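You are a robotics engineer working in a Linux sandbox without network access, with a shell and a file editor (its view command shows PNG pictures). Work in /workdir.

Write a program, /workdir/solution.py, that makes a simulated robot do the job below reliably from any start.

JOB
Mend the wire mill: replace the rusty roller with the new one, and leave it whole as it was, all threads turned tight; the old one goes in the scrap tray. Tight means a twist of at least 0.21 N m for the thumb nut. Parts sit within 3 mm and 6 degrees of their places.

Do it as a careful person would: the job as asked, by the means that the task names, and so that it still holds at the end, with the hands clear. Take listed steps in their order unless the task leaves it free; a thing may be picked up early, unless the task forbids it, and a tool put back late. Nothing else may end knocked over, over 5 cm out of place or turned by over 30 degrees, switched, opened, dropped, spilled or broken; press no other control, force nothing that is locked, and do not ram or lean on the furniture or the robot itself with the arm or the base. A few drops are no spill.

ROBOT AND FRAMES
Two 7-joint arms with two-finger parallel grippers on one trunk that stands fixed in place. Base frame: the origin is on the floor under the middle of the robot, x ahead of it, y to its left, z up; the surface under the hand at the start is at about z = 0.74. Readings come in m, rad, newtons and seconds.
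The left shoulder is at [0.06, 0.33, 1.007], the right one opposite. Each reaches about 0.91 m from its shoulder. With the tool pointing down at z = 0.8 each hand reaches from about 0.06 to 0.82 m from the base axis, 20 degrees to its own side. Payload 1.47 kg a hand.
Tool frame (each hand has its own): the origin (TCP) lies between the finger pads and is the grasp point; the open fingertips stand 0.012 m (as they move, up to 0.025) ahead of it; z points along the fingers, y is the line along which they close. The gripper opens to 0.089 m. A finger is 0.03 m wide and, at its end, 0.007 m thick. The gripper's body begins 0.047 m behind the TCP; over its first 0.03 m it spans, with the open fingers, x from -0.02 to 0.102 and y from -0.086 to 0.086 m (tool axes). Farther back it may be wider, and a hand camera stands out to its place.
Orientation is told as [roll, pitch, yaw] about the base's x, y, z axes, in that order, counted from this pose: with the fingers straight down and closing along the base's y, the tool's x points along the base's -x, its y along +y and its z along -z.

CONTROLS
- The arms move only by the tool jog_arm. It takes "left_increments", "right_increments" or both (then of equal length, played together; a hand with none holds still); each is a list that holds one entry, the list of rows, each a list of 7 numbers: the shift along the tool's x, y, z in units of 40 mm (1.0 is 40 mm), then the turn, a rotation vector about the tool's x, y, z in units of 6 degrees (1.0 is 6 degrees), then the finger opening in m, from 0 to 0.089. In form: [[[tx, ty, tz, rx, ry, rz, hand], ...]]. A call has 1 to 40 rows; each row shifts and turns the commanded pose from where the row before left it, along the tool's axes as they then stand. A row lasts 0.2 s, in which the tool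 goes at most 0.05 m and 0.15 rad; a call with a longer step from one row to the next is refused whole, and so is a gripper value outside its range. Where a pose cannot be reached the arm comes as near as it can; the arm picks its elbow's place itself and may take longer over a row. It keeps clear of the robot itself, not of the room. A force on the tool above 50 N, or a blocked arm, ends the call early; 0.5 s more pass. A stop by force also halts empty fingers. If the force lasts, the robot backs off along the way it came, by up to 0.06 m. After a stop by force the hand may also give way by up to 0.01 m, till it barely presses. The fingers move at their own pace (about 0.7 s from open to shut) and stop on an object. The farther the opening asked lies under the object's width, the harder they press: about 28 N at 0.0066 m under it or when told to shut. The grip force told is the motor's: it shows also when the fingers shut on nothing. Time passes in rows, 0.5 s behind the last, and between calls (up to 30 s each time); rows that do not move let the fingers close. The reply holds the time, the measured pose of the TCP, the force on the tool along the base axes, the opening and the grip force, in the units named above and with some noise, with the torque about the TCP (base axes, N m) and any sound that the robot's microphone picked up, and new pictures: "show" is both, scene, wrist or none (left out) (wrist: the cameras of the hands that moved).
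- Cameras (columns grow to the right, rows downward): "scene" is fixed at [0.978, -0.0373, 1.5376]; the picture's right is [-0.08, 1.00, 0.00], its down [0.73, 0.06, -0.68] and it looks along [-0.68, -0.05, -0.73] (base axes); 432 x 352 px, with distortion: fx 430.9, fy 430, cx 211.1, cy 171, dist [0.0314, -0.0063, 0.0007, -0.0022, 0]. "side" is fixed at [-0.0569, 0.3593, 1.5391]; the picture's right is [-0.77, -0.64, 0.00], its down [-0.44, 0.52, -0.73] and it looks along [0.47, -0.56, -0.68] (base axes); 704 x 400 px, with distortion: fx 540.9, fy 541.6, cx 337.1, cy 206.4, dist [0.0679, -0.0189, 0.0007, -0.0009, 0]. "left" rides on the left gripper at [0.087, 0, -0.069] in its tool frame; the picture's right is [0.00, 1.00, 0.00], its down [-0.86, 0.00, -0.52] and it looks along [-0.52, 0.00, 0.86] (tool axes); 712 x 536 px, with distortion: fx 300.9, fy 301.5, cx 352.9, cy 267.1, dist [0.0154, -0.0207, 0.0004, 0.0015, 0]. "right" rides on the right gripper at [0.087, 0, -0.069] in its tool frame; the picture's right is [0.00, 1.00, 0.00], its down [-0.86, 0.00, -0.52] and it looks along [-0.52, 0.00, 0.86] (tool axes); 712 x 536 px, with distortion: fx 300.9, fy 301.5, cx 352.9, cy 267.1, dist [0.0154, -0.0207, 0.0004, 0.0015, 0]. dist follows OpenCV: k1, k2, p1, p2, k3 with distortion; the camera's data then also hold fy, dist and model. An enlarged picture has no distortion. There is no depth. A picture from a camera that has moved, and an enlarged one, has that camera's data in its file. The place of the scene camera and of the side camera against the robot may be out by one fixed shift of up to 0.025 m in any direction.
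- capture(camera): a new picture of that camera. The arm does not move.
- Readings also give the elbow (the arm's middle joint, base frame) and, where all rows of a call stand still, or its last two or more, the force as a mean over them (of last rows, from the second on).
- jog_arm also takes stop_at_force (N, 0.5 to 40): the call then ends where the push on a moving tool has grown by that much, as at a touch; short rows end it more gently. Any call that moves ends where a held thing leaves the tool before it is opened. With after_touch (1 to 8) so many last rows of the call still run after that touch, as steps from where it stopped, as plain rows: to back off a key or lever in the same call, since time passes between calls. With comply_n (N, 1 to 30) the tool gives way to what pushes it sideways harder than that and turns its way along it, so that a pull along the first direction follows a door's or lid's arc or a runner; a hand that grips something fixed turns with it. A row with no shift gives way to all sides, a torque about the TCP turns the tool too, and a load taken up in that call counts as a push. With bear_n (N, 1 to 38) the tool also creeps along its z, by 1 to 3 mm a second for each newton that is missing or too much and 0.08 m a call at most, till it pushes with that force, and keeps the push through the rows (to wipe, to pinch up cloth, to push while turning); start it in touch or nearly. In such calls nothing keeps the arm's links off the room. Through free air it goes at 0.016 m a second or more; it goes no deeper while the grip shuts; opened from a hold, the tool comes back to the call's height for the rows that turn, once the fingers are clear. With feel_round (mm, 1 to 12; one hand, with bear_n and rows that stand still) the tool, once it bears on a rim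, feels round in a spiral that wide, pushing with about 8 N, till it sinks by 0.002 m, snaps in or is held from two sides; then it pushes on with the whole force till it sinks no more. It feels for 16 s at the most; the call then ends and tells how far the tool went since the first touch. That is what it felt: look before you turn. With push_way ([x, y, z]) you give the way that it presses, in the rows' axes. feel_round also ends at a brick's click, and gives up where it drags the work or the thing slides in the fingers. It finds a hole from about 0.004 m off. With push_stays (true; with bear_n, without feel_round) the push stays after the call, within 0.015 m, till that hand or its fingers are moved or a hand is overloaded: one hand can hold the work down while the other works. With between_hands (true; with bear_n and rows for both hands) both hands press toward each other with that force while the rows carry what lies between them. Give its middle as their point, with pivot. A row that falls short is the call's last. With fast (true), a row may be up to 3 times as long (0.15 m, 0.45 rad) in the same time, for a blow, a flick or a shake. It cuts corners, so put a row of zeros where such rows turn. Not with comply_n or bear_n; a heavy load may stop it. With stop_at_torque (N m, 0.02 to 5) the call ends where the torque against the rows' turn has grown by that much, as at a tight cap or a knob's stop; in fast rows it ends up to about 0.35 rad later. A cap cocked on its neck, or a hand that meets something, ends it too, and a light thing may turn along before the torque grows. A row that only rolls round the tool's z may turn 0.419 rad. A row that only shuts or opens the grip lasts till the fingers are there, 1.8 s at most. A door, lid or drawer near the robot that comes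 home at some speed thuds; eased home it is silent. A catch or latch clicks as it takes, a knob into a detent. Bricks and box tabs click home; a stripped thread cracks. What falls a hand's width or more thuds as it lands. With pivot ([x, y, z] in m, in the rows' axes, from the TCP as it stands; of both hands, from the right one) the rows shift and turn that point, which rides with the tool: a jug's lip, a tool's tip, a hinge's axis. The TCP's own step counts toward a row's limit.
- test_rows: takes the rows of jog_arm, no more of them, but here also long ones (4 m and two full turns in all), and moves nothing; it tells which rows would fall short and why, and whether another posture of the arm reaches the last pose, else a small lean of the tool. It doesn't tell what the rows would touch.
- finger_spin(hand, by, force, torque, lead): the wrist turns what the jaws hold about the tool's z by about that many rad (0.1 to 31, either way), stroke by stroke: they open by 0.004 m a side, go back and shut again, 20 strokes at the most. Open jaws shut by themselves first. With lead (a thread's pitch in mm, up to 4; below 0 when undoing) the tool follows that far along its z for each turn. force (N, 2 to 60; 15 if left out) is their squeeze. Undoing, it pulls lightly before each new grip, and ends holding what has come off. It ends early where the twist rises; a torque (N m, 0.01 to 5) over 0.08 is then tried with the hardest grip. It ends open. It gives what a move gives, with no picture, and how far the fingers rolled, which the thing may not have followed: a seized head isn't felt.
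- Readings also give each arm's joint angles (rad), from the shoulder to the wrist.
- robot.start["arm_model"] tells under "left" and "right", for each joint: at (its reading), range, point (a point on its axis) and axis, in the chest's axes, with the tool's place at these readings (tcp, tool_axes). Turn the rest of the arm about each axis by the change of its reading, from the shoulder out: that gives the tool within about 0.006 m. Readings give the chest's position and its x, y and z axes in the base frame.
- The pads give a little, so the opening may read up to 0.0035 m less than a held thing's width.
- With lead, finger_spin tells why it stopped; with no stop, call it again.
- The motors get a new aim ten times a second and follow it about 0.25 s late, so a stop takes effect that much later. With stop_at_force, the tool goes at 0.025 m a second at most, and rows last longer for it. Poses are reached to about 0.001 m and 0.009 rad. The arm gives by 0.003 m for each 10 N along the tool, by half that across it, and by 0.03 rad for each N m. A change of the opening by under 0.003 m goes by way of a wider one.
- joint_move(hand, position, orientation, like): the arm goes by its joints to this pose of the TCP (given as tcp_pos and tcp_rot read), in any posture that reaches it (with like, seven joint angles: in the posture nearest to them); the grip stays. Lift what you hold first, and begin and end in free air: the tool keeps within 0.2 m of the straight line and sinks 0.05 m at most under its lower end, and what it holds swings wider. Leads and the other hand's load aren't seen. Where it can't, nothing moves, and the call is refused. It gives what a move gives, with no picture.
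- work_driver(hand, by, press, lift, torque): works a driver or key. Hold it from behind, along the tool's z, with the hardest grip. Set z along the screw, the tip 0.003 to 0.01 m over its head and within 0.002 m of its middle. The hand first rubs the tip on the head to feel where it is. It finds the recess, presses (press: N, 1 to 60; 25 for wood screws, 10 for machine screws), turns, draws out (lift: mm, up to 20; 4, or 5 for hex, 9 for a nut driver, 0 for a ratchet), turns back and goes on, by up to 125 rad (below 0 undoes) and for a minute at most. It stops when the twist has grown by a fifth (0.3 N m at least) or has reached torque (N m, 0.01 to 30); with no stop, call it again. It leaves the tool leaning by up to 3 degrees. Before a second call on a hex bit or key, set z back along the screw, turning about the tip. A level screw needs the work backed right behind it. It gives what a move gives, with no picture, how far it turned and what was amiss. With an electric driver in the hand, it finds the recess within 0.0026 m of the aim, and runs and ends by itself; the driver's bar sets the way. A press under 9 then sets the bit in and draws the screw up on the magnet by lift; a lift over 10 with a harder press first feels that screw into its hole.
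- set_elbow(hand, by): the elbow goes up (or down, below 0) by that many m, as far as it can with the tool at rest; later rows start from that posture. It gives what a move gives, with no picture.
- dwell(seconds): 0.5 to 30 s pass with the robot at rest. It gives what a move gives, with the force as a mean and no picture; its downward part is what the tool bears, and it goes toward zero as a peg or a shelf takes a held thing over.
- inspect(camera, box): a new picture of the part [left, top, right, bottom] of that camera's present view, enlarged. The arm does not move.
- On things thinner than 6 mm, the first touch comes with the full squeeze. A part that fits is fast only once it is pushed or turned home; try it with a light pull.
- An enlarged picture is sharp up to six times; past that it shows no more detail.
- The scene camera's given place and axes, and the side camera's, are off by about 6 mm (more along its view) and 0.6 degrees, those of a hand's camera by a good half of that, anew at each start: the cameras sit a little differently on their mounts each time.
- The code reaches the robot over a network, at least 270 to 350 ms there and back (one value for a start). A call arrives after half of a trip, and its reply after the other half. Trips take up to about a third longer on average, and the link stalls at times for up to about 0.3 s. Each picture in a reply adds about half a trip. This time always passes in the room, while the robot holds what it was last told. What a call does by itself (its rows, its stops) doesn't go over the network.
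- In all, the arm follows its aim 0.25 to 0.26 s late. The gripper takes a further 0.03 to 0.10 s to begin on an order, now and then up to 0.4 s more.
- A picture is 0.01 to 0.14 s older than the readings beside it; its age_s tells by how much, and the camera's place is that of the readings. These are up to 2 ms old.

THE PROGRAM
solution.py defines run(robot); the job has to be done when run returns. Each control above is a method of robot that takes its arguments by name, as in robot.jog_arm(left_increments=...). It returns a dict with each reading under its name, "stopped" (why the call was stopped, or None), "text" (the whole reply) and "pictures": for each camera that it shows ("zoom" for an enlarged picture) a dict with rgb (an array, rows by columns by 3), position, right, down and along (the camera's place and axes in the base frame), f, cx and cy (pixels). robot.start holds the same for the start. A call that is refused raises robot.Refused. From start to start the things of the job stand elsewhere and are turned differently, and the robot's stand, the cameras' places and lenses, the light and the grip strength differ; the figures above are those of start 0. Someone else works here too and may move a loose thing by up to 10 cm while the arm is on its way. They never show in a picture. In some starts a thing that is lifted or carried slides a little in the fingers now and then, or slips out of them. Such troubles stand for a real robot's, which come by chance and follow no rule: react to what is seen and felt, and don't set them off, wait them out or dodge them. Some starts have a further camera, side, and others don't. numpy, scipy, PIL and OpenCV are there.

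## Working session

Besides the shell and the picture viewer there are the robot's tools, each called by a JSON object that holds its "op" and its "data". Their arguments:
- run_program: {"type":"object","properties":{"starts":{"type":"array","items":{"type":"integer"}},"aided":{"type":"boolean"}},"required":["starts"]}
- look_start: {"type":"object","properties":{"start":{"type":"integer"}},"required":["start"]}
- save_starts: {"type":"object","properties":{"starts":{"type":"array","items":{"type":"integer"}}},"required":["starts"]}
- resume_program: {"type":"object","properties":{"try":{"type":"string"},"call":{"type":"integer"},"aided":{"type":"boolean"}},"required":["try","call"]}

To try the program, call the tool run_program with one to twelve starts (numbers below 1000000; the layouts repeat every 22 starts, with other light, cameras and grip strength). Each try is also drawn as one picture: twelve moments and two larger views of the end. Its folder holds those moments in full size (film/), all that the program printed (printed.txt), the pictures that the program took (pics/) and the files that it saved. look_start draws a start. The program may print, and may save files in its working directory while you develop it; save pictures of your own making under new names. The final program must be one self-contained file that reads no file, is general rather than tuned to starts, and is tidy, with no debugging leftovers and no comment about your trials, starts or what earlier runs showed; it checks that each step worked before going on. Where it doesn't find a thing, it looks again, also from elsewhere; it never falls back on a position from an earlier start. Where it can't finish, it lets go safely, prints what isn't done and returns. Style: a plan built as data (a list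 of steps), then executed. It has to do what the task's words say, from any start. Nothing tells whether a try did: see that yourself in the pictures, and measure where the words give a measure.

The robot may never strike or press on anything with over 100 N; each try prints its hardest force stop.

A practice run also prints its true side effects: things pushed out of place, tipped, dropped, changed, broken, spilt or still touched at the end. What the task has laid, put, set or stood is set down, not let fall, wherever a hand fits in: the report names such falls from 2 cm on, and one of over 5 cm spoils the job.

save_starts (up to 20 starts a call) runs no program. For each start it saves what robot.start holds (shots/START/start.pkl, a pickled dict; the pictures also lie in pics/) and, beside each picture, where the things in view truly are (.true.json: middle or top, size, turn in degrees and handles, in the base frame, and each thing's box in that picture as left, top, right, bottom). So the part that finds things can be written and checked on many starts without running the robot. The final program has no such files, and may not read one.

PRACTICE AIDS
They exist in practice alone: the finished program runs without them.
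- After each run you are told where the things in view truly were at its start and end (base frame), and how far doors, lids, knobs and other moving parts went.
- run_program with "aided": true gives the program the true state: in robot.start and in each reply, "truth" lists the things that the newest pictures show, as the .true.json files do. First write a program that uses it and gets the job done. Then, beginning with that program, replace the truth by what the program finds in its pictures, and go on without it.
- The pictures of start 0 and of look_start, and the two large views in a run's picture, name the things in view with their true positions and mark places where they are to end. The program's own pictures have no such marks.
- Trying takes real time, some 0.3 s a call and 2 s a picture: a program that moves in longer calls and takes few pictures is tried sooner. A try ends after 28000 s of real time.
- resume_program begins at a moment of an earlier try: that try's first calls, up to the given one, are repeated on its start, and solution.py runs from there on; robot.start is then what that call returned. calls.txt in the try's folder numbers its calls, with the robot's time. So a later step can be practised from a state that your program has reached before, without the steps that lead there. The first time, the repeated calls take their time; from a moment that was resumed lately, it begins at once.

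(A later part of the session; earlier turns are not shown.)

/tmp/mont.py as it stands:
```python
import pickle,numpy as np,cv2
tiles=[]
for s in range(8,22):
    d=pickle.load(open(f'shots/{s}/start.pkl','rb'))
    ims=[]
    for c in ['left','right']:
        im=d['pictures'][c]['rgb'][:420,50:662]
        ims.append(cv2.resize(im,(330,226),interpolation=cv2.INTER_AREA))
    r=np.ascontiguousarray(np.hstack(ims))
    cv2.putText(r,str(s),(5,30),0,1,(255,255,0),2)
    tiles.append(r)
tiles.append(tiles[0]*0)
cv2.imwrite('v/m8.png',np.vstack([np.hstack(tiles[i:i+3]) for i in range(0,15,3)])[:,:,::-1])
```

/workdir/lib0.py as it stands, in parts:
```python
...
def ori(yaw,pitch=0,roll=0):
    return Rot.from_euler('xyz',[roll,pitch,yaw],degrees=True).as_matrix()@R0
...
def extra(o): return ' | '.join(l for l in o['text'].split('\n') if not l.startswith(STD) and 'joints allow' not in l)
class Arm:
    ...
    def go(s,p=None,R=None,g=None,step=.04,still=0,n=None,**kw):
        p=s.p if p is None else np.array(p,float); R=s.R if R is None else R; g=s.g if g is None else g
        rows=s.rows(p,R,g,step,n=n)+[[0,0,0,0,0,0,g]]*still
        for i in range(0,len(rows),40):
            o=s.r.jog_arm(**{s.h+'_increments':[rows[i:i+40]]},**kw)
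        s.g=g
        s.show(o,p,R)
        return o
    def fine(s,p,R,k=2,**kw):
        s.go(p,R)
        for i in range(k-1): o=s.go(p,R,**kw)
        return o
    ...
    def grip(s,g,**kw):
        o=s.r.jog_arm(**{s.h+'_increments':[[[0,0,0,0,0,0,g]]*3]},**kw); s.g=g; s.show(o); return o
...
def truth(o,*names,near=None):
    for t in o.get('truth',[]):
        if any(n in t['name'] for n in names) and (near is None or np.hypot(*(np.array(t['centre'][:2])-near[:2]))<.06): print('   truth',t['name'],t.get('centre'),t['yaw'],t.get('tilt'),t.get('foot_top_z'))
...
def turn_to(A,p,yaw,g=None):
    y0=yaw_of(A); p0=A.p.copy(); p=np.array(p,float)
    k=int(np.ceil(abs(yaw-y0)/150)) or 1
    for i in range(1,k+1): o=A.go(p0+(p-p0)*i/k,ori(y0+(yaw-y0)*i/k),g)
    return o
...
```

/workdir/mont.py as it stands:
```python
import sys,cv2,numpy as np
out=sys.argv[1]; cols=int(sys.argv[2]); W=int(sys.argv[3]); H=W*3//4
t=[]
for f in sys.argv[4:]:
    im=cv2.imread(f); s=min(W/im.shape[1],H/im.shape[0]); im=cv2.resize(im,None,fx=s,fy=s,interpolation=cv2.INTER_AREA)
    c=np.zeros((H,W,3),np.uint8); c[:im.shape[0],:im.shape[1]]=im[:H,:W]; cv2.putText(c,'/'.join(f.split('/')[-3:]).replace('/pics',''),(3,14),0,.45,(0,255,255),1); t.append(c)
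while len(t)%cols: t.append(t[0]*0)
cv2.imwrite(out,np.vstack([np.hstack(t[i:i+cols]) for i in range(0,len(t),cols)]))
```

View /workdir/v/a.png

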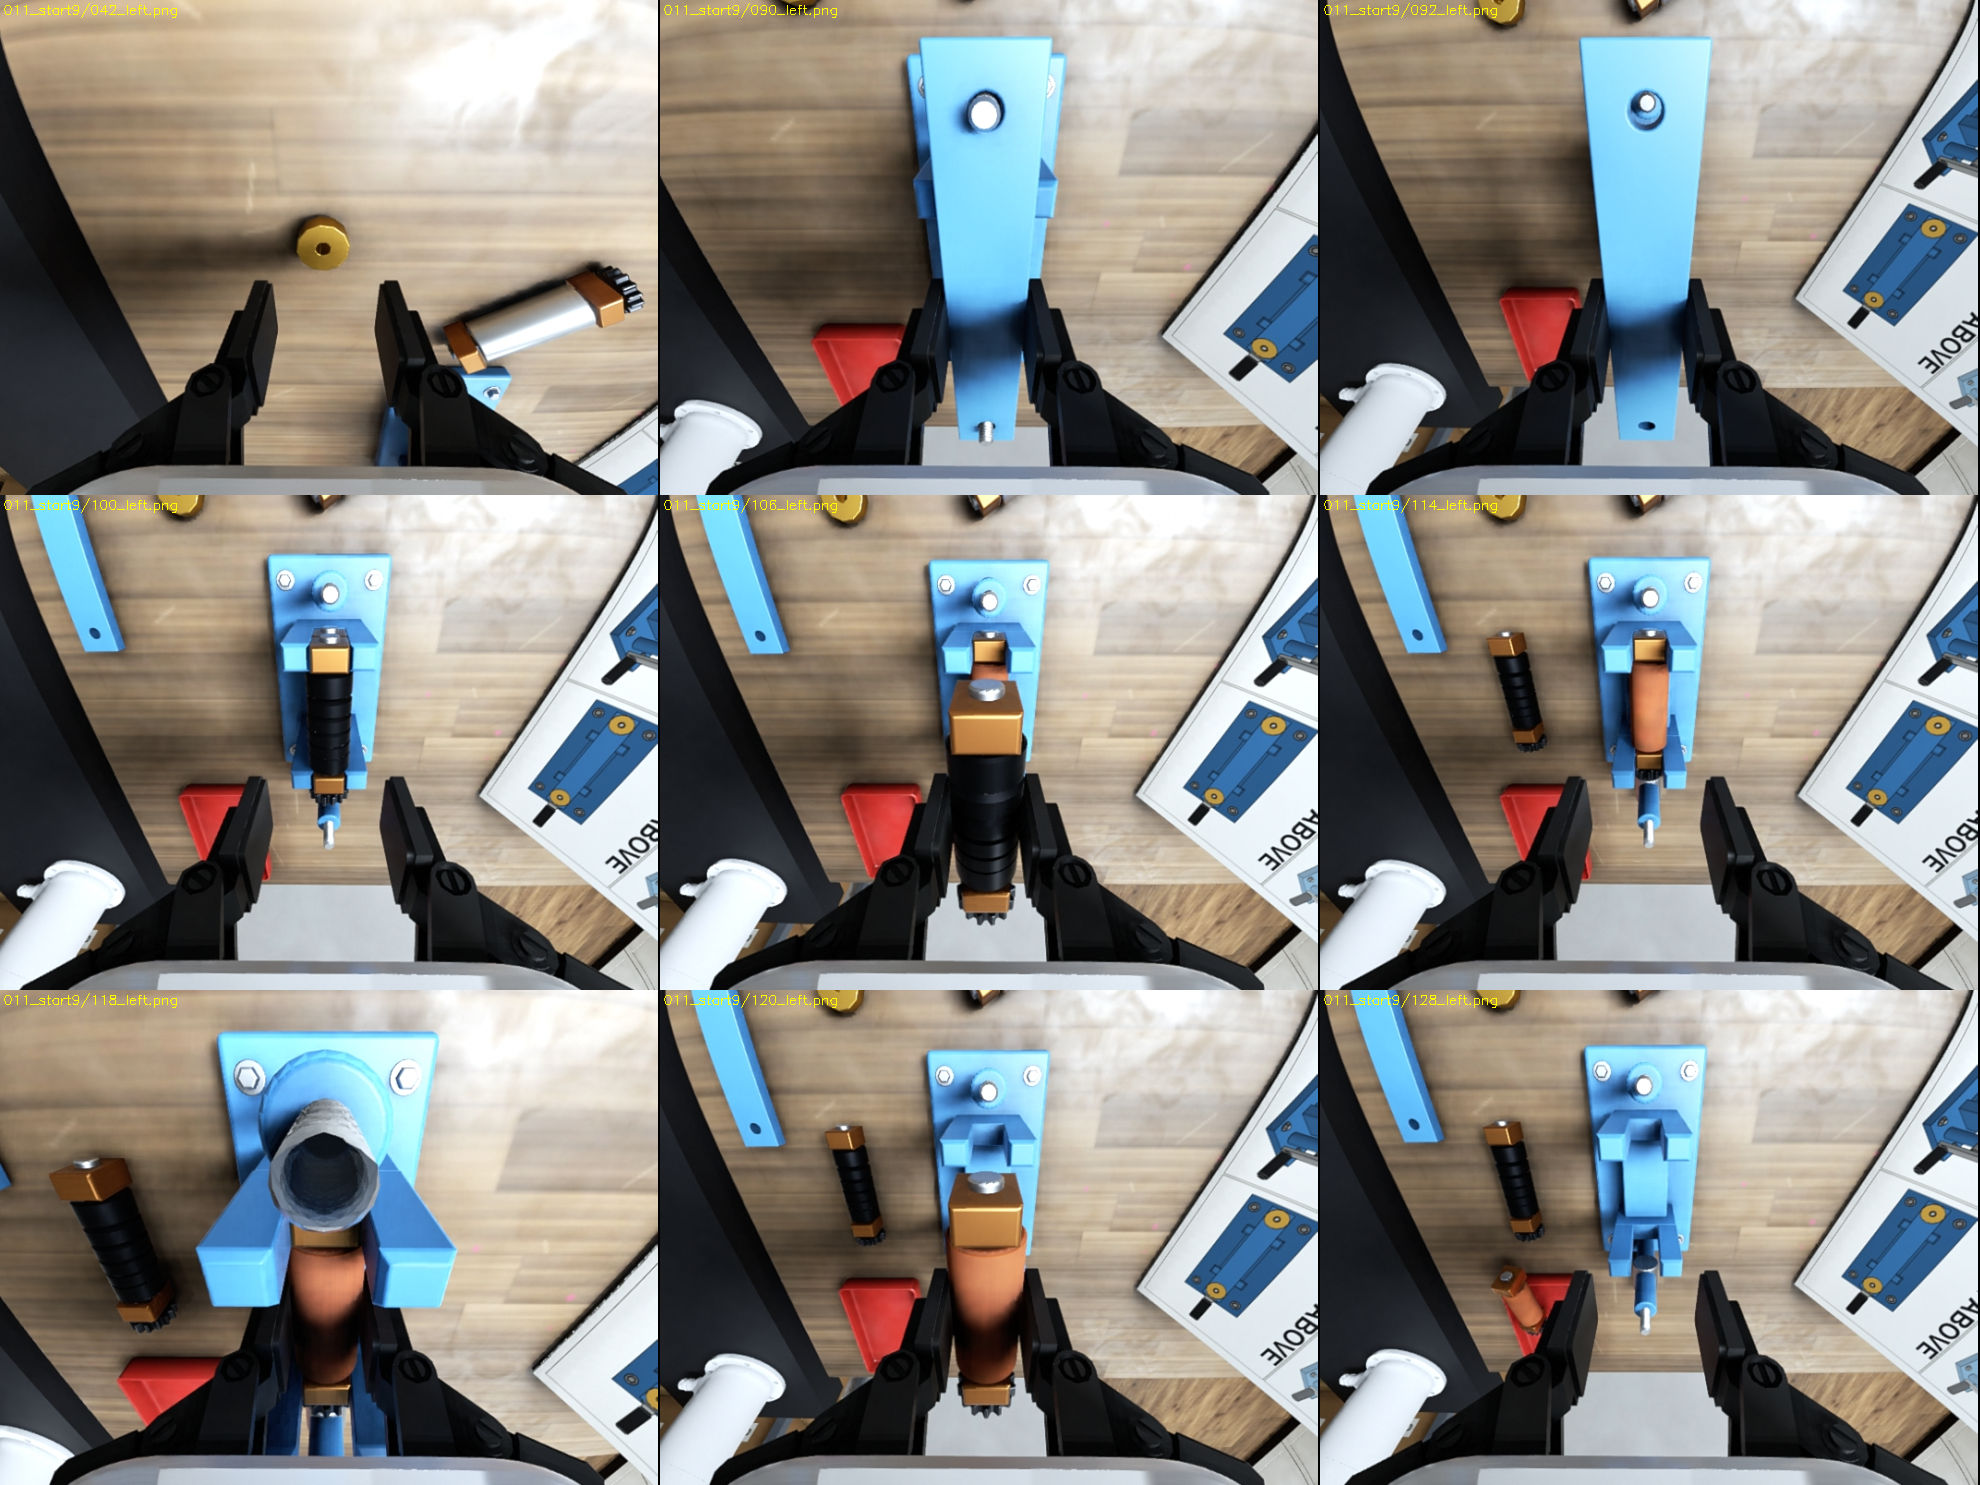

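```bash
mkdir -p /workdir/dev && cd /workdir/dev && cat > geo0.py <<'E'
import numpy as np, cv2, json, glob, pickle
from scipy.spatial.transform import Rotation as Rot
np.set_printoptions(suppress=True,linewidth=160,precision=4)
def load(path):
    d=json.load(open(path.replace('.png','.json'))); d['rgb']=cv2.imread(path)[:,:,::-1].copy(); return d
def pose(p,yaw=0.):
    T=np.eye(4); T[:3,:3]=Rot.from_euler('z',yaw).as_matrix(); T[:3,3]=p; return T
def twist(d):
    T=np.eye(4); T[:3,:3]=Rot.from_rotvec(d[3:]).as_matrix(); T[:3,3]=d[:3]; return T
def ap(T,P): return P@T[:3,:3].T+T[:3,3]
class View:
    def __init__(s,pic):
        s.rgb=pic['rgb']; s.T0=np.eye(4); s.T0[:3]=np.c_[pic['right'],pic['down'],pic['along'],pic['position']]
        s.T0[:3,:3]=Rot.from_matrix(s.T0[:3,:3]).as_matrix()
        s.f=np.array([pic['f'],pic.get('fy',pic['f'])]); s.c=np.array([pic['cx'],pic['cy']]); s.k=np.array(pic.get('dist',np.zeros(5)),float)
        s.img=cv2.GaussianBlur(np.sqrt(s.rgb.astype(np.float32)/255),(0,0),.7)
        s.T=s.T0
    def project(s,P,T=None):
        T=s.T if T is None else T
        q=(P-T[:3,3])@T[:3,:3]; z=np.maximum(q[...,2],1e-3); x=q[...,0]/z; y=q[...,1]/z
        r=np.minimum(x*x+y*y,2.5); k1,k2,p1,p2,k3=s.k; g=1+r*(k1+r*(k2+r*k3))
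        return np.stack([x*g+2*p1*x*y+p2*(r+2*x*x),y*g+p1*(r+2*y*y)+2*p2*x*y],-1)*s.f+s.c
def box(x,y,z,r=.001): return ('box',np.array([x[0],y[0],z[0]]),np.array([x[1],y[1],z[1]]),r)
def rod(ax,c,span,r): 
    lo=np.insert(np.array(c)-r,ax,span[0]); hi=np.insert(np.array(c)+r,ax,span[1]); return ('rod',lo,hi,ax)
def hidden(P,eye,solids):
    d=eye-P; L=np.linalg.norm(d,axis=1); d=d/L[:,None]; d[np.abs(d)<1e-9]=1e-9; out=np.zeros(len(P),bool)
    for kind,lo,hi,e in solids:
        m=.0006 if kind=='box' else .0003
        a=(lo+m-P)/d; b=(hi-m-P)/d; t0=np.minimum(a,b); t1=np.maximum(a,b)
        if kind=='box': t0=t0.max(1); t1=t1.min(1)
        else:
            o=[i for i in range(3) if i!=e]; q=(P-(lo+hi)/2)[:,o]; v=d[:,o]; r=(hi-lo)[o[0]]/2-m
            A=(v*v).sum(1); B=(q*v).sum(1); D=B*B-A*((q*q).sum(1)-r*r); sq=np.sqrt(np.maximum(D,0))
            t0=np.maximum(t0[:,e],(-B-sq)/A); t1=np.where(D>0,np.minimum(t1[:,e],(-B+sq)/A),-1)
        out|=(t1>np.maximum(t0,0))&(t0<L)
    return out
def edges(solid,eye,N=14):
    """fixed-size list of points, tangents, ok flags, silhouette flags"""
    kind,lo,hi,e=solid; c=(lo+hi)/2; h=(hi-lo)/2; I=np.eye(3); out=[]; s=np.linspace(-.88,.88,N)[:,None]
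    if kind=='box':
        for a in range(3):
            b,d=(a+1)%3,(a+2)%3
            for sb in(-1,1):
                for sd in(-1,1):
                    P=c+sb*(h[b]-e)*I[b]+sd*(h[d]-e)*I[d]+s*h[a]*I[a]
                    v=eye-P[0]; fb,fd=sb*v[b]>0,sd*v[d]>0
                    n=np.cross(I[a],v); n/=np.linalg.norm(n); bis=(sb*I[b]+sd*I[d])/2**.5
                    n=n*np.sign(n@bis) if fb!=fd else bis
                    out.append((P+e*n,np.tile(I[a],(N,1)),np.full(N,fb or fd),np.full(N,fb!=fd)))
    else:
        b,d=(e+1)%3,(e+2)%3; r=h[b]; v=eye-c; a0=np.arctan2(v[d],v[b]); w=np.arccos(min(1,r/np.hypot(v[b],v[d])))
        for sg in(-1,1):
            n=np.cos(a0+sg*w)*I[b]+np.sin(a0+sg*w)*I[d]
            out.append((c+r*n+s*h[e]*I[e],np.tile(I[e],(N,1)),np.full(N,w>0),np.full(N,True)))
            t=np.linspace(0,2*np.pi,2*N,endpoint=False)[:,None]; n=np.cos(t)*I[b]+np.sin(t)*I[d]; P=c+sg*h[e]*I[e]+r*n
            cap=sg*(eye-P)[:,e]>0; side=((eye-P)*n).sum(1)>0
            out.append((P,-np.sin(t)*I[b]+np.cos(t)*I[d],cap|side,cap!=side))
    return [np.concatenate(x) for x in zip(*out)]
def all_edges(solids,eye): return [np.concatenate(x) for x in zip(*[edges(s,eye) for s in solids])]
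def sample(img,uv): 
    uv=uv.astype(np.float32); return cv2.remap(img,uv[...,0],uv[...,1],cv2.INTER_LINEAR,borderMode=cv2.BORDER_REPLICATE)
def search(view,uv,n,L):
    s=np.arange(-L-1,L+1.01,.5); pr=sample(view.img,uv[:,None]+s[None,:,None]*n[:,None])
    g=np.linalg.norm(pr[:,2:]-pr[:,:-2],axis=2); s=s[1:-1]
    gg=g*np.exp(-.5*(s/L)**2); i=gg[:,1:-1].argmax(1)+1; k=np.arange(len(i))
    a,b,c=g[k,i-1],g[k,i],g[k,i+1]; ok=(b>=a)&(b>=c)&(b>.03)
    return s[i]+.25*(a-c)/np.minimum(a-2*b+c,-1e-6),ok
E
cat > meas.py <<'E'
from geo0 import *
import sys
D=dict(px=.1,py=.05,pt=.012,ui=.037,uo=.053,uw=.0275,sw=.0128,ut=.113,sb=.06,pr=.01,ptop=.12,sr=.004,st=.146,bx=.082,by=.036,wr=.008,
 cw=.02,ct=.045, bl=.095,bw=.016,b0=.121,b1=.137,nr=.0158,n0=.142,n1=.154,cr=.009,
 rr=.015,rl=.034,k0=.037,k1=.052,kw=.012,kh=.015,ar=.006,a1=.0555,g0=.055,g1=.064,gr=.014,hz=.035,h0=.106,h1=.154,hr=.009,hole=.005)
try: D.update(json.load(open('dims.json')))
except FileNotFoundError: pass
def frame(d):
    S=[box((-d['px'],d['px']),(-d['py'],d['py']),(0,d['pt']),.002),box((-d['ui'],d['ui']),(-d['cw'],d['cw']),(0,d['ct']),.002),rod(0,(0,d['hz']),(d['h0'],d['h1']),d['hr'])]
    for s in(-1,1):
        x=sorted((s*d['ui'],s*d['uo']))
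        S+=[box(x,(-d['uw'],d['uw']),(0,d['sb'])),box(x,(-d['uw'],-d['sw']),(0,d['ut']),.0015),box(x,(d['sw'],d['uw']),(0,d['ut']),.0015)]
        S+=[rod(2,(s*.079,0),(0,d['ptop']),d['pr']),rod(2,(s*.079,0),(d['ptop'],d['st']),d['sr'])]
        S+=[rod(2,(s*d['bx'],t*d['by']),(0,d['pt']+.001),d['wr']) for t in(-1,1)]
    return S
def roller(d,z=0):
    return [rod(0,(0,z),(-d['rl'],d['rl']),d['rr']),rod(0,(0,z),(-d['a1'],0),d['ar']),rod(0,(0,z),(d['g0'],d['g1']),d['gr'])]+[box(sorted((s*d['k0'],s*d['k1'])),(-d['kw'],d['kw']),(z-d['kh'],z+d['kh'])) for s in(-1,1)]
def bridge(d): return [box((-d['bl'],d['bl']),(-d['bw'],d['bw']),(d['b0'],d['b1']),.0005)]
def nuts(d): return [rod(2,(s*.079,0),sp,r) for s in(-1,1) for sp,r in(((d['n0'],d['n1']),d['nr']),((d['b1'],d['n0']),d['cr']))]
full=lambda d:frame(d)+roller(d,.075)+roller(d,.1055)+bridge(d)+nuts(d)
M=pose([.47,.03,.74],-np.pi/2); NR=pose([.508,.198,.755],np.radians(32))@pose([-.005,0,0])
R='../runs/'
shots=[(R+'003_start9/pics/006_zoom.png',full,0),(R+'003_start9/pics/008_zoom.png',full,0),(R+'003_start9/pics/010_zoom.png',full,0),(R+'003_start9/pics/009_left.png',full,0),
 (R+'011_start9/pics/100_left.png',lambda d:frame(d)+roller(d,.075)+roller(d,.1055),0),(R+'011_start9/pics/114_left.png',lambda d:frame(d)+roller(d,.075),0),(R+'011_start9/pics/128_left.png',frame,0),
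 (R+'011_start9/pics/117_left.png',lambda d:frame(d)+roller(d,.075),0),(R+'011_start9/pics/089_left.png',lambda d:frame(d)+roller(d,.075)+roller(d,.1055)+bridge(d),0),
 (R+'003_start9/pics/014_zoom.png',roller,1),(R+'004_start9/pics/011_zoom.png',roller,1),(R+'004_start9/pics/015_zoom.png',roller,1),(R+'004_start9/pics/018_zoom.png',roller,1)]
V=[View(load(s[0])) for s in shots]
keys=[k for k in D if k not in('b0','hole')]
def unpack(x):
    d=dict(D); d.update(zip(keys,x[9:])); return d,twist(x[:6]),[M,NR@pose([x[6],x[7],0],x[8])]
x=np.r_[D.get('x',np.zeros(9)),[D[k] for k in keys if k!='x']]; keys=[k for k in keys if k!='x']; x0=x.copy()
def pts(x,i):
    d,C,Ts=unpack(x); v=V[i]; T=Ts[shots[i][2]]; Tc=v.T0@C; eye=ap(np.linalg.inv(T),Tc[:3,3]); S=shots[i][1](d)
    P,t,ok,sil=all_edges(S,eye); return S,eye,P,t,ok,T,Tc
for it,L in enumerate(eval(sys.argv[1])):
    J=[];r=[]; free=range(9) if it<int(sys.argv[2]) else range(len(x))
    for i,v in enumerate(V):
        S,eye,P,t,ok,T,Tc=pts(x,i); ok&=~hidden(P,eye,S); uv=v.project(ap(T,P),Tc); ok&=(uv>8).all(1)&(uv<np.array(v.rgb.shape[1::-1])-8).all(1)&(ap(T,P)[:,2]>.7405)
        uv=uv[ok]; tt=v.project(ap(T,P+t*1e-4),Tc)[ok]-uv; n=np.c_[-tt[:,1],tt[:,0]]/np.linalg.norm(tt,axis=1)[:,None]
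        ppm=v.f[0]/np.linalg.norm(P[ok]-eye,axis=1)/1e3; Lp=max(2,L*np.median(ppm))
        s,good=search(v,uv,n,Lp); w=good/np.sqrt(1+(s/(Lp/3))**2)/np.maximum(1,ppm/3)
        Ji=np.zeros((len(s),len(x)))
        for k in free:
            y=x.copy(); y[k]+=1e-6; _,_,P2,_,_,T2,Tc2=pts(y,i); Ji[:,k]=np.clip(((v.project(ap(T2,P2[ok]),Tc2)-uv)*n).sum(1)/1e-6,-1e5,1e5)
        J.append(Ji*w[:,None]); r.append(s*w)
    J=np.vstack(J+[np.eye(len(x))*500]); r=np.concatenate(r+[(x0-x)*500]); x=x+np.linalg.lstsq(J,r,rcond=None)[0]; print(L,r.std(),x[:9]*1e3)
d=unpack(x)[0]; d['x']=list(x[:9]); print({k:round(v*1e3,1) for k,v in d.items() if k!='x'}); json.dump(d,open('dims_out.json','w'))
for i,v in enumerate(V):
    S,eye,P,t,ok,T,Tc=pts(x,i); ok&=~hidden(P,eye,S); im=np.ascontiguousarray((v.img*255).astype(np.uint8)[:,:,::-1])
    for u in v.project(ap(T,P[ok]),Tc): cv2.circle(im,tuple(int(a) for a in np.clip(u,-99,999)*16),14,(0,255,0),-1,cv2.LINE_AA,4)
    cv2.imwrite(f'../v/o{i}.png',im)
E
time python3 meas.py "[6,5,4,3,2,2,1.5,1.5,1,1]" 4 && cd .. && python3 mont.py v/a.png 3 660 v/o{0,1,2,4,6,7,9,10,11}.png
```

```text
6 2.4496654162428073 [-0.047  -0.6974 -0.9207 -1.2925  0.3843 -0.5665 -0.0096 -0.1529  7.1083]
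5 1.9932248178326468 [-0.1155 -0.8932 -1.3611 -1.283   0.8305 -0.5813 -0.0365 -0.171  10.1013]
4 1.595116721581802 [-0.1149 -0.8818 -1.6226 -0.9186  0.8987 -0.4367 -0.0824 -0.1695 12.1238]
3 1.2294316872625441 [-0.1228 -0.7814 -1.7627 -0.4933  1.0105 -0.3388 -0.0823 -0.187  13.6782]
2 0.8254228123526822 [-0.1059 -0.7951 -1.3983 -0.3854  1.0805 -0.2768  0.0383 -0.1415 14.4464]
2 0.7795254906677672 [-0.0433 -0.7325 -1.2792 -0.09    0.9373 -0.0872  0.1062 -0.1221 13.361 ]
1.5 0.5614421948389607 [ 0.0108 -0.6093 -1.2624  0.4083  0.824  -0.0002  0.1318 -0.0959 12.0452]
1.5 0.5531183393652896 [ 0.0385 -0.5519 -1.2255  0.6445  0.7683  0.0612  0.1668 -0.0994 10.7883]
1 0.3937304517788847 [ 0.0435 -0.4897 -1.2574  0.9352  0.7692  0.0438  0.1806 -0.1066 10.0189]
1 0.38858764574872356 [ 0.0532 -0.4463 -1.2639  1.2172  0.733   0.038   0.1879 -0.1088  9.4808]
{'px': np.float64(99.1), 'py': np.float64(49.8), 'pt': np.float64(13.9), 'ui': np.float64(36.6), 'uo': np.float64(53.1), 'uw': np.float64(28.0), 'sw': np.float64(12.4), 'ut': np.float64(113.9), 'sb': np.float64(59.8), 'pr': np.float64(8.8), 'ptop': np.float64(118.5), 'sr': np.float64(3.4), 'st': np.float64(145.6), 'bx': np.float64(81.8), 'by': np.float64(36.1), 'wr': np.float64(7.1), 'cw': np.float64(20.4), 'ct': np.float64(45.8), 'bl': np.float64(94.5), 'bw': np.float64(15.9), 'b0': 121.0, 'b1': np.float64(136.4), 'nr': np.float64(15.6), 'n0': np.float64(141.6), 'n1': np.float64(153.4), 'cr': np.float64(8.7), 'rr': np.float64(14.8), 'rl': np.float64(35.3), 'k0': np.float64(36.7), 'k1': np.float64(52.4), 'kw': np.float64(11.0), 'kh': np.float64(15.1), 'ar': np.float64(5.9), 'a1': np.float64(55.3), 'g0': np.float64(55.1), 'g1': np.float64(63.6), 'gr': np.float64(14.8), 'hz': np.float64(34.6), 'h0': np.float64(105.3), 'h1': np.float64(154.0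), 'hr': np.float64(9.8), 'hole': 5.0}
real	2m9.141s
user	2m4.898s
sys	0m0.503s
```

View /workdir/v/a.png

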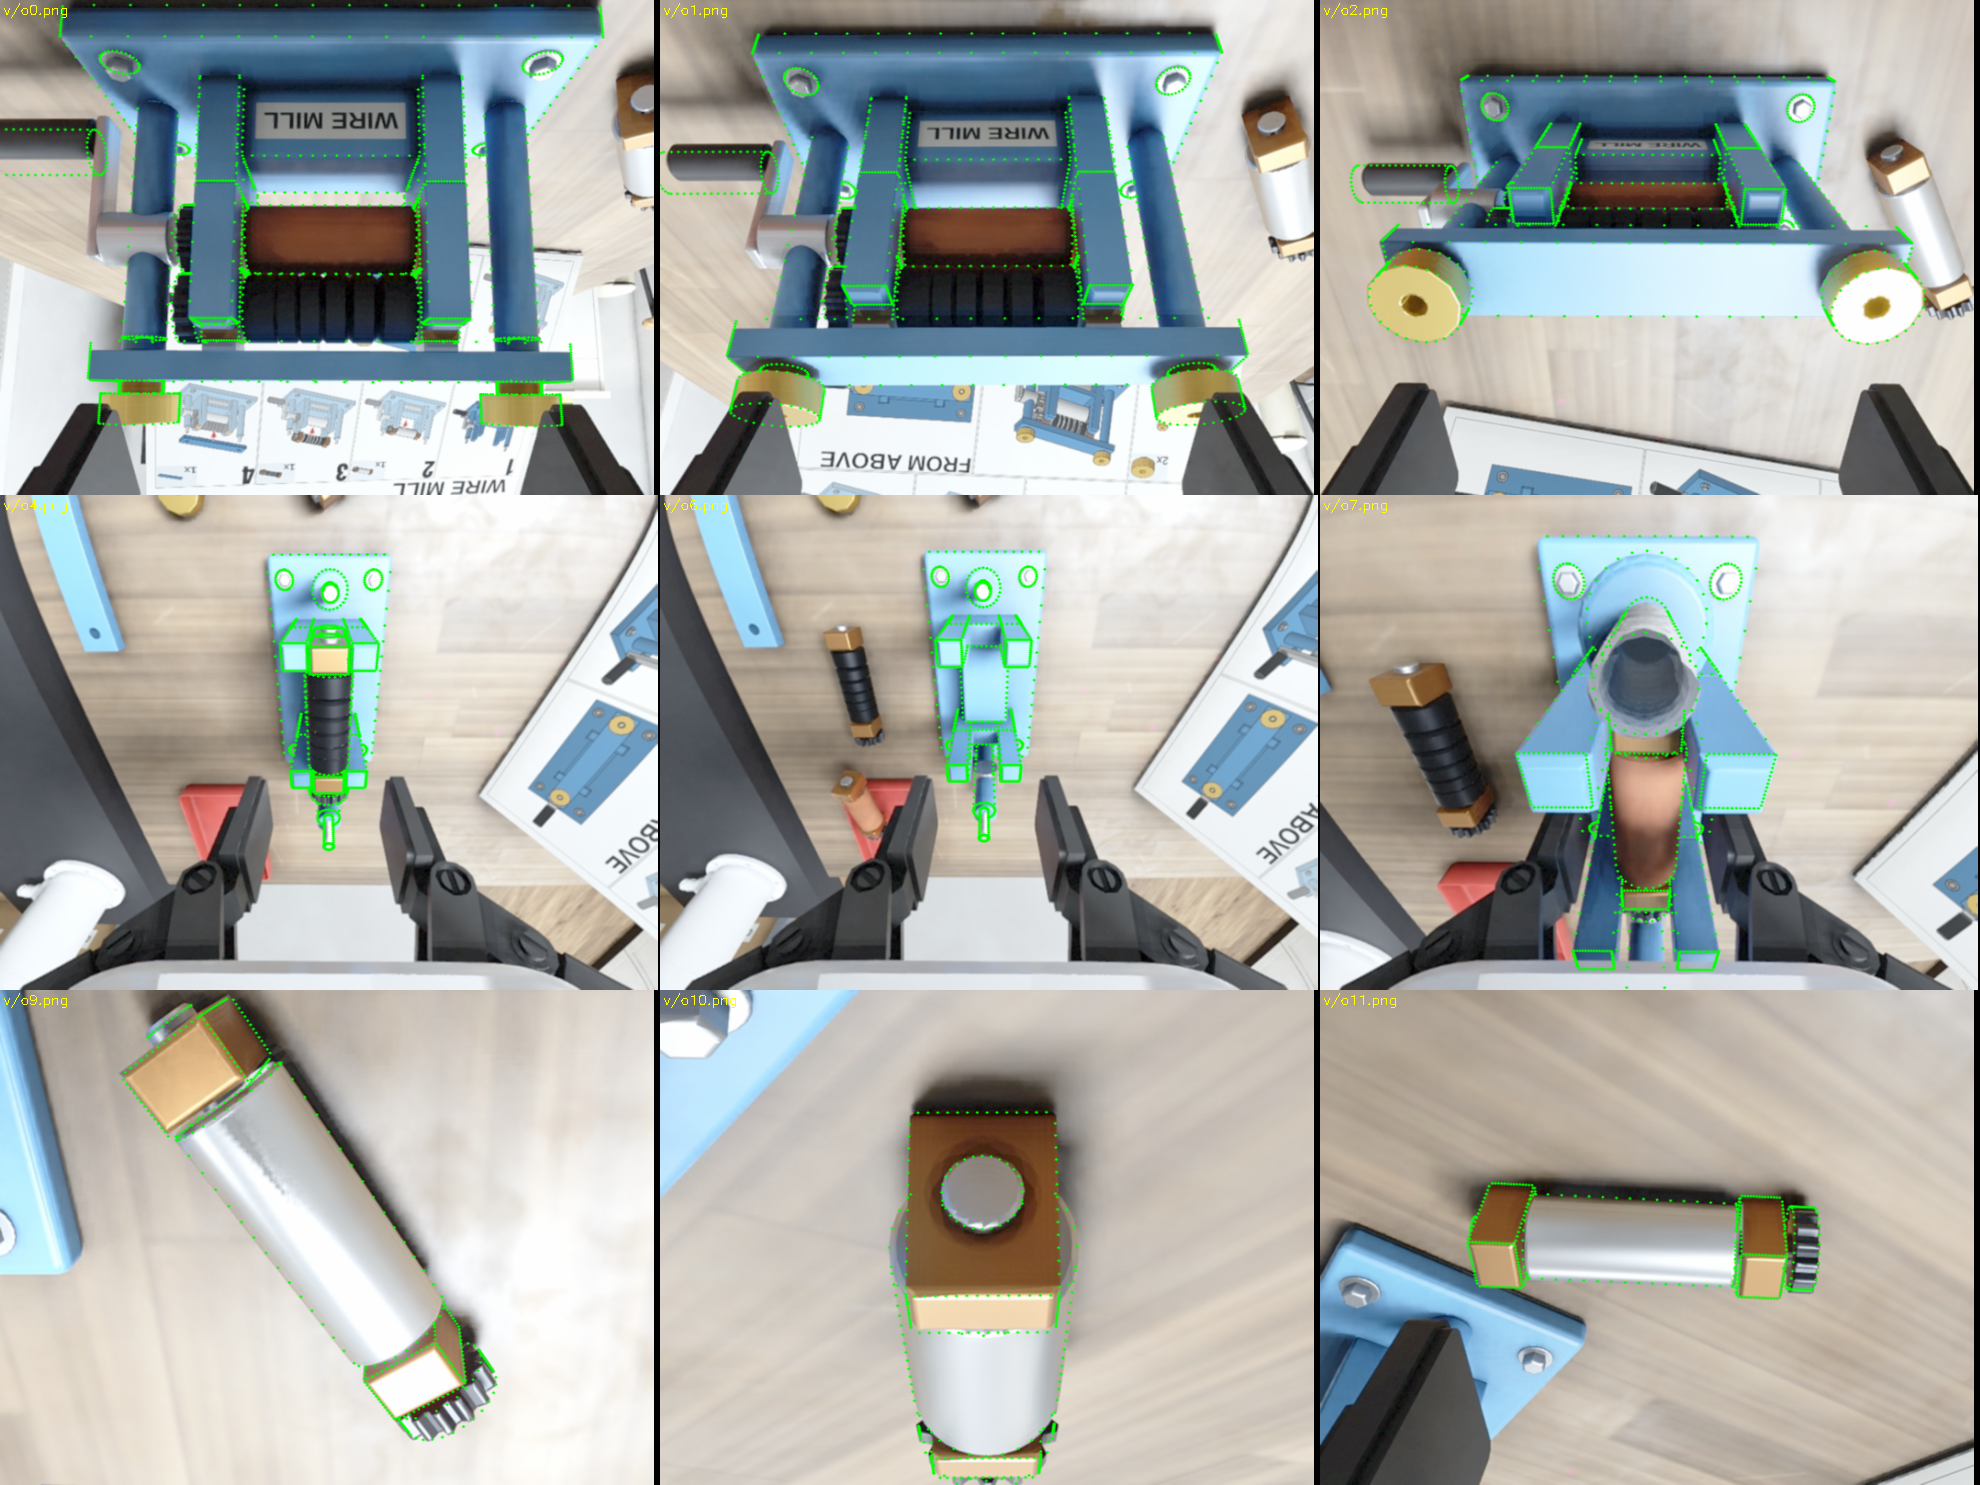

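```bash
cd /workdir/dev && python3 - <<'E'
import json
d=json.load(open('dims_out.json')); d.update(b0=.1245,ptop=.124,hz=.029,h0=.104,h1=.150,hr=.008,px=.1,bl=.095,ui=.037,k0=.037,k1=.053,sr=.0038,a1=.056,g0=.055,g1=.065); json.dump(d,open('dims.json','w'))
E
sed -i "s/if k not in('b0','hole')/if k not in('hole',)/; s/(z-d\['kh'\],z+d\['kh'\]))/(z-d['kh'],z+d['kh']),.0015)/; s/np.eye(len(x))\*500/np.eye(len(x))*100/; s/(x0-x)\*500/(x0-x)*100/; s/round(v\*1e3,1)/round(float(v)*1e3,1)/" meas.py && time python3 meas.py "[2,2,1.5,1.5,1,1,1,1,.8,.8,.8,.8]" 1 | tail -3
```

```text
0.8 0.3351961577954045 [ 0.1521 -0.373  -1.1669  1.803   0.2526 -0.2328  0.2009 -0.1755  7.7541]
0.8 0.33287588982020133 [ 0.1292 -0.3575 -1.161   1.8782  0.3275 -0.2528  0.2074 -0.1772  7.8212]
{'px': 99.0, 'py': 49.9, 'pt': 13.9, 'ui': 36.6, 'uo': 53.1, 'uw': 28.0, 'sw': 12.1, 'ut': 113.8, 'sb': 59.8, 'pr': 8.8, 'ptop': 123.6, 'sr': 3.3, 'st': 145.4, 'bx': 81.8, 'by': 36.2, 'wr': 7.1, 'cw': 20.5, 'ct': 45.7, 'bl': 94.5, 'bw': 16.0, 'b0': 124.7, 'b1': 136.4, 'nr': 15.5, 'n0': 141.5, 'n1': 153.1, 'cr': 8.8, 'rr': 14.8, 'rl': 35.4, 'k0': 36.7, 'k1': 52.9, 'kw': 10.9, 'kh': 15.5, 'ar': 5.9, 'a1': 55.3, 'g0': 55.8, 'g1': 63.6, 'gr': 15.2, 'hz': 28.0, 'h0': 103.9, 'h1': 151.4, 'hr': 8.7, 'hole': 5.0}
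real	3m42.038s
user	3m30.203s
sys	0m0.454s
```

```bash
cd /workdir && cat > e1.py <<'E'
def run(robot):
    st=robot.start
    L=Arm(robot,'left',st); Rr=Arm(robot,'right',st)
    Rr.go([.30,-.45,1.1])
    N=np.array([.47,.109,0])
    turn_to(L,N+[0,0,.95],140,.045)
    L.fine(N+[0,0,.905],ori(140))
    L.grip(.015)
    def step(a,**kw):
        o=robot.jog_arm(left_increments=[[[0,0,0,0,0,a/6,.015]]+[[0,0,0,0,0,0,.015]]*2],**kw)
        print('turn',a,'yaw %.1f'%np.degrees(o['left_tcp_rot'][2]),'T',o['left_ft_torque'][2],'w',o['left_gripper_width'],o['left_grasp_force'],extra(o)[:80])
    for k in range(6): step(-1)
    for k in range(4): step(-6)
    for k in range(16): step(3)
    for k in range(6): step(8)
    truth(robot.capture(camera='left'),'nut')
    L.grip(.045)
E
cat lib0.py e1.py > solution.py
```

```text
(no output)
```

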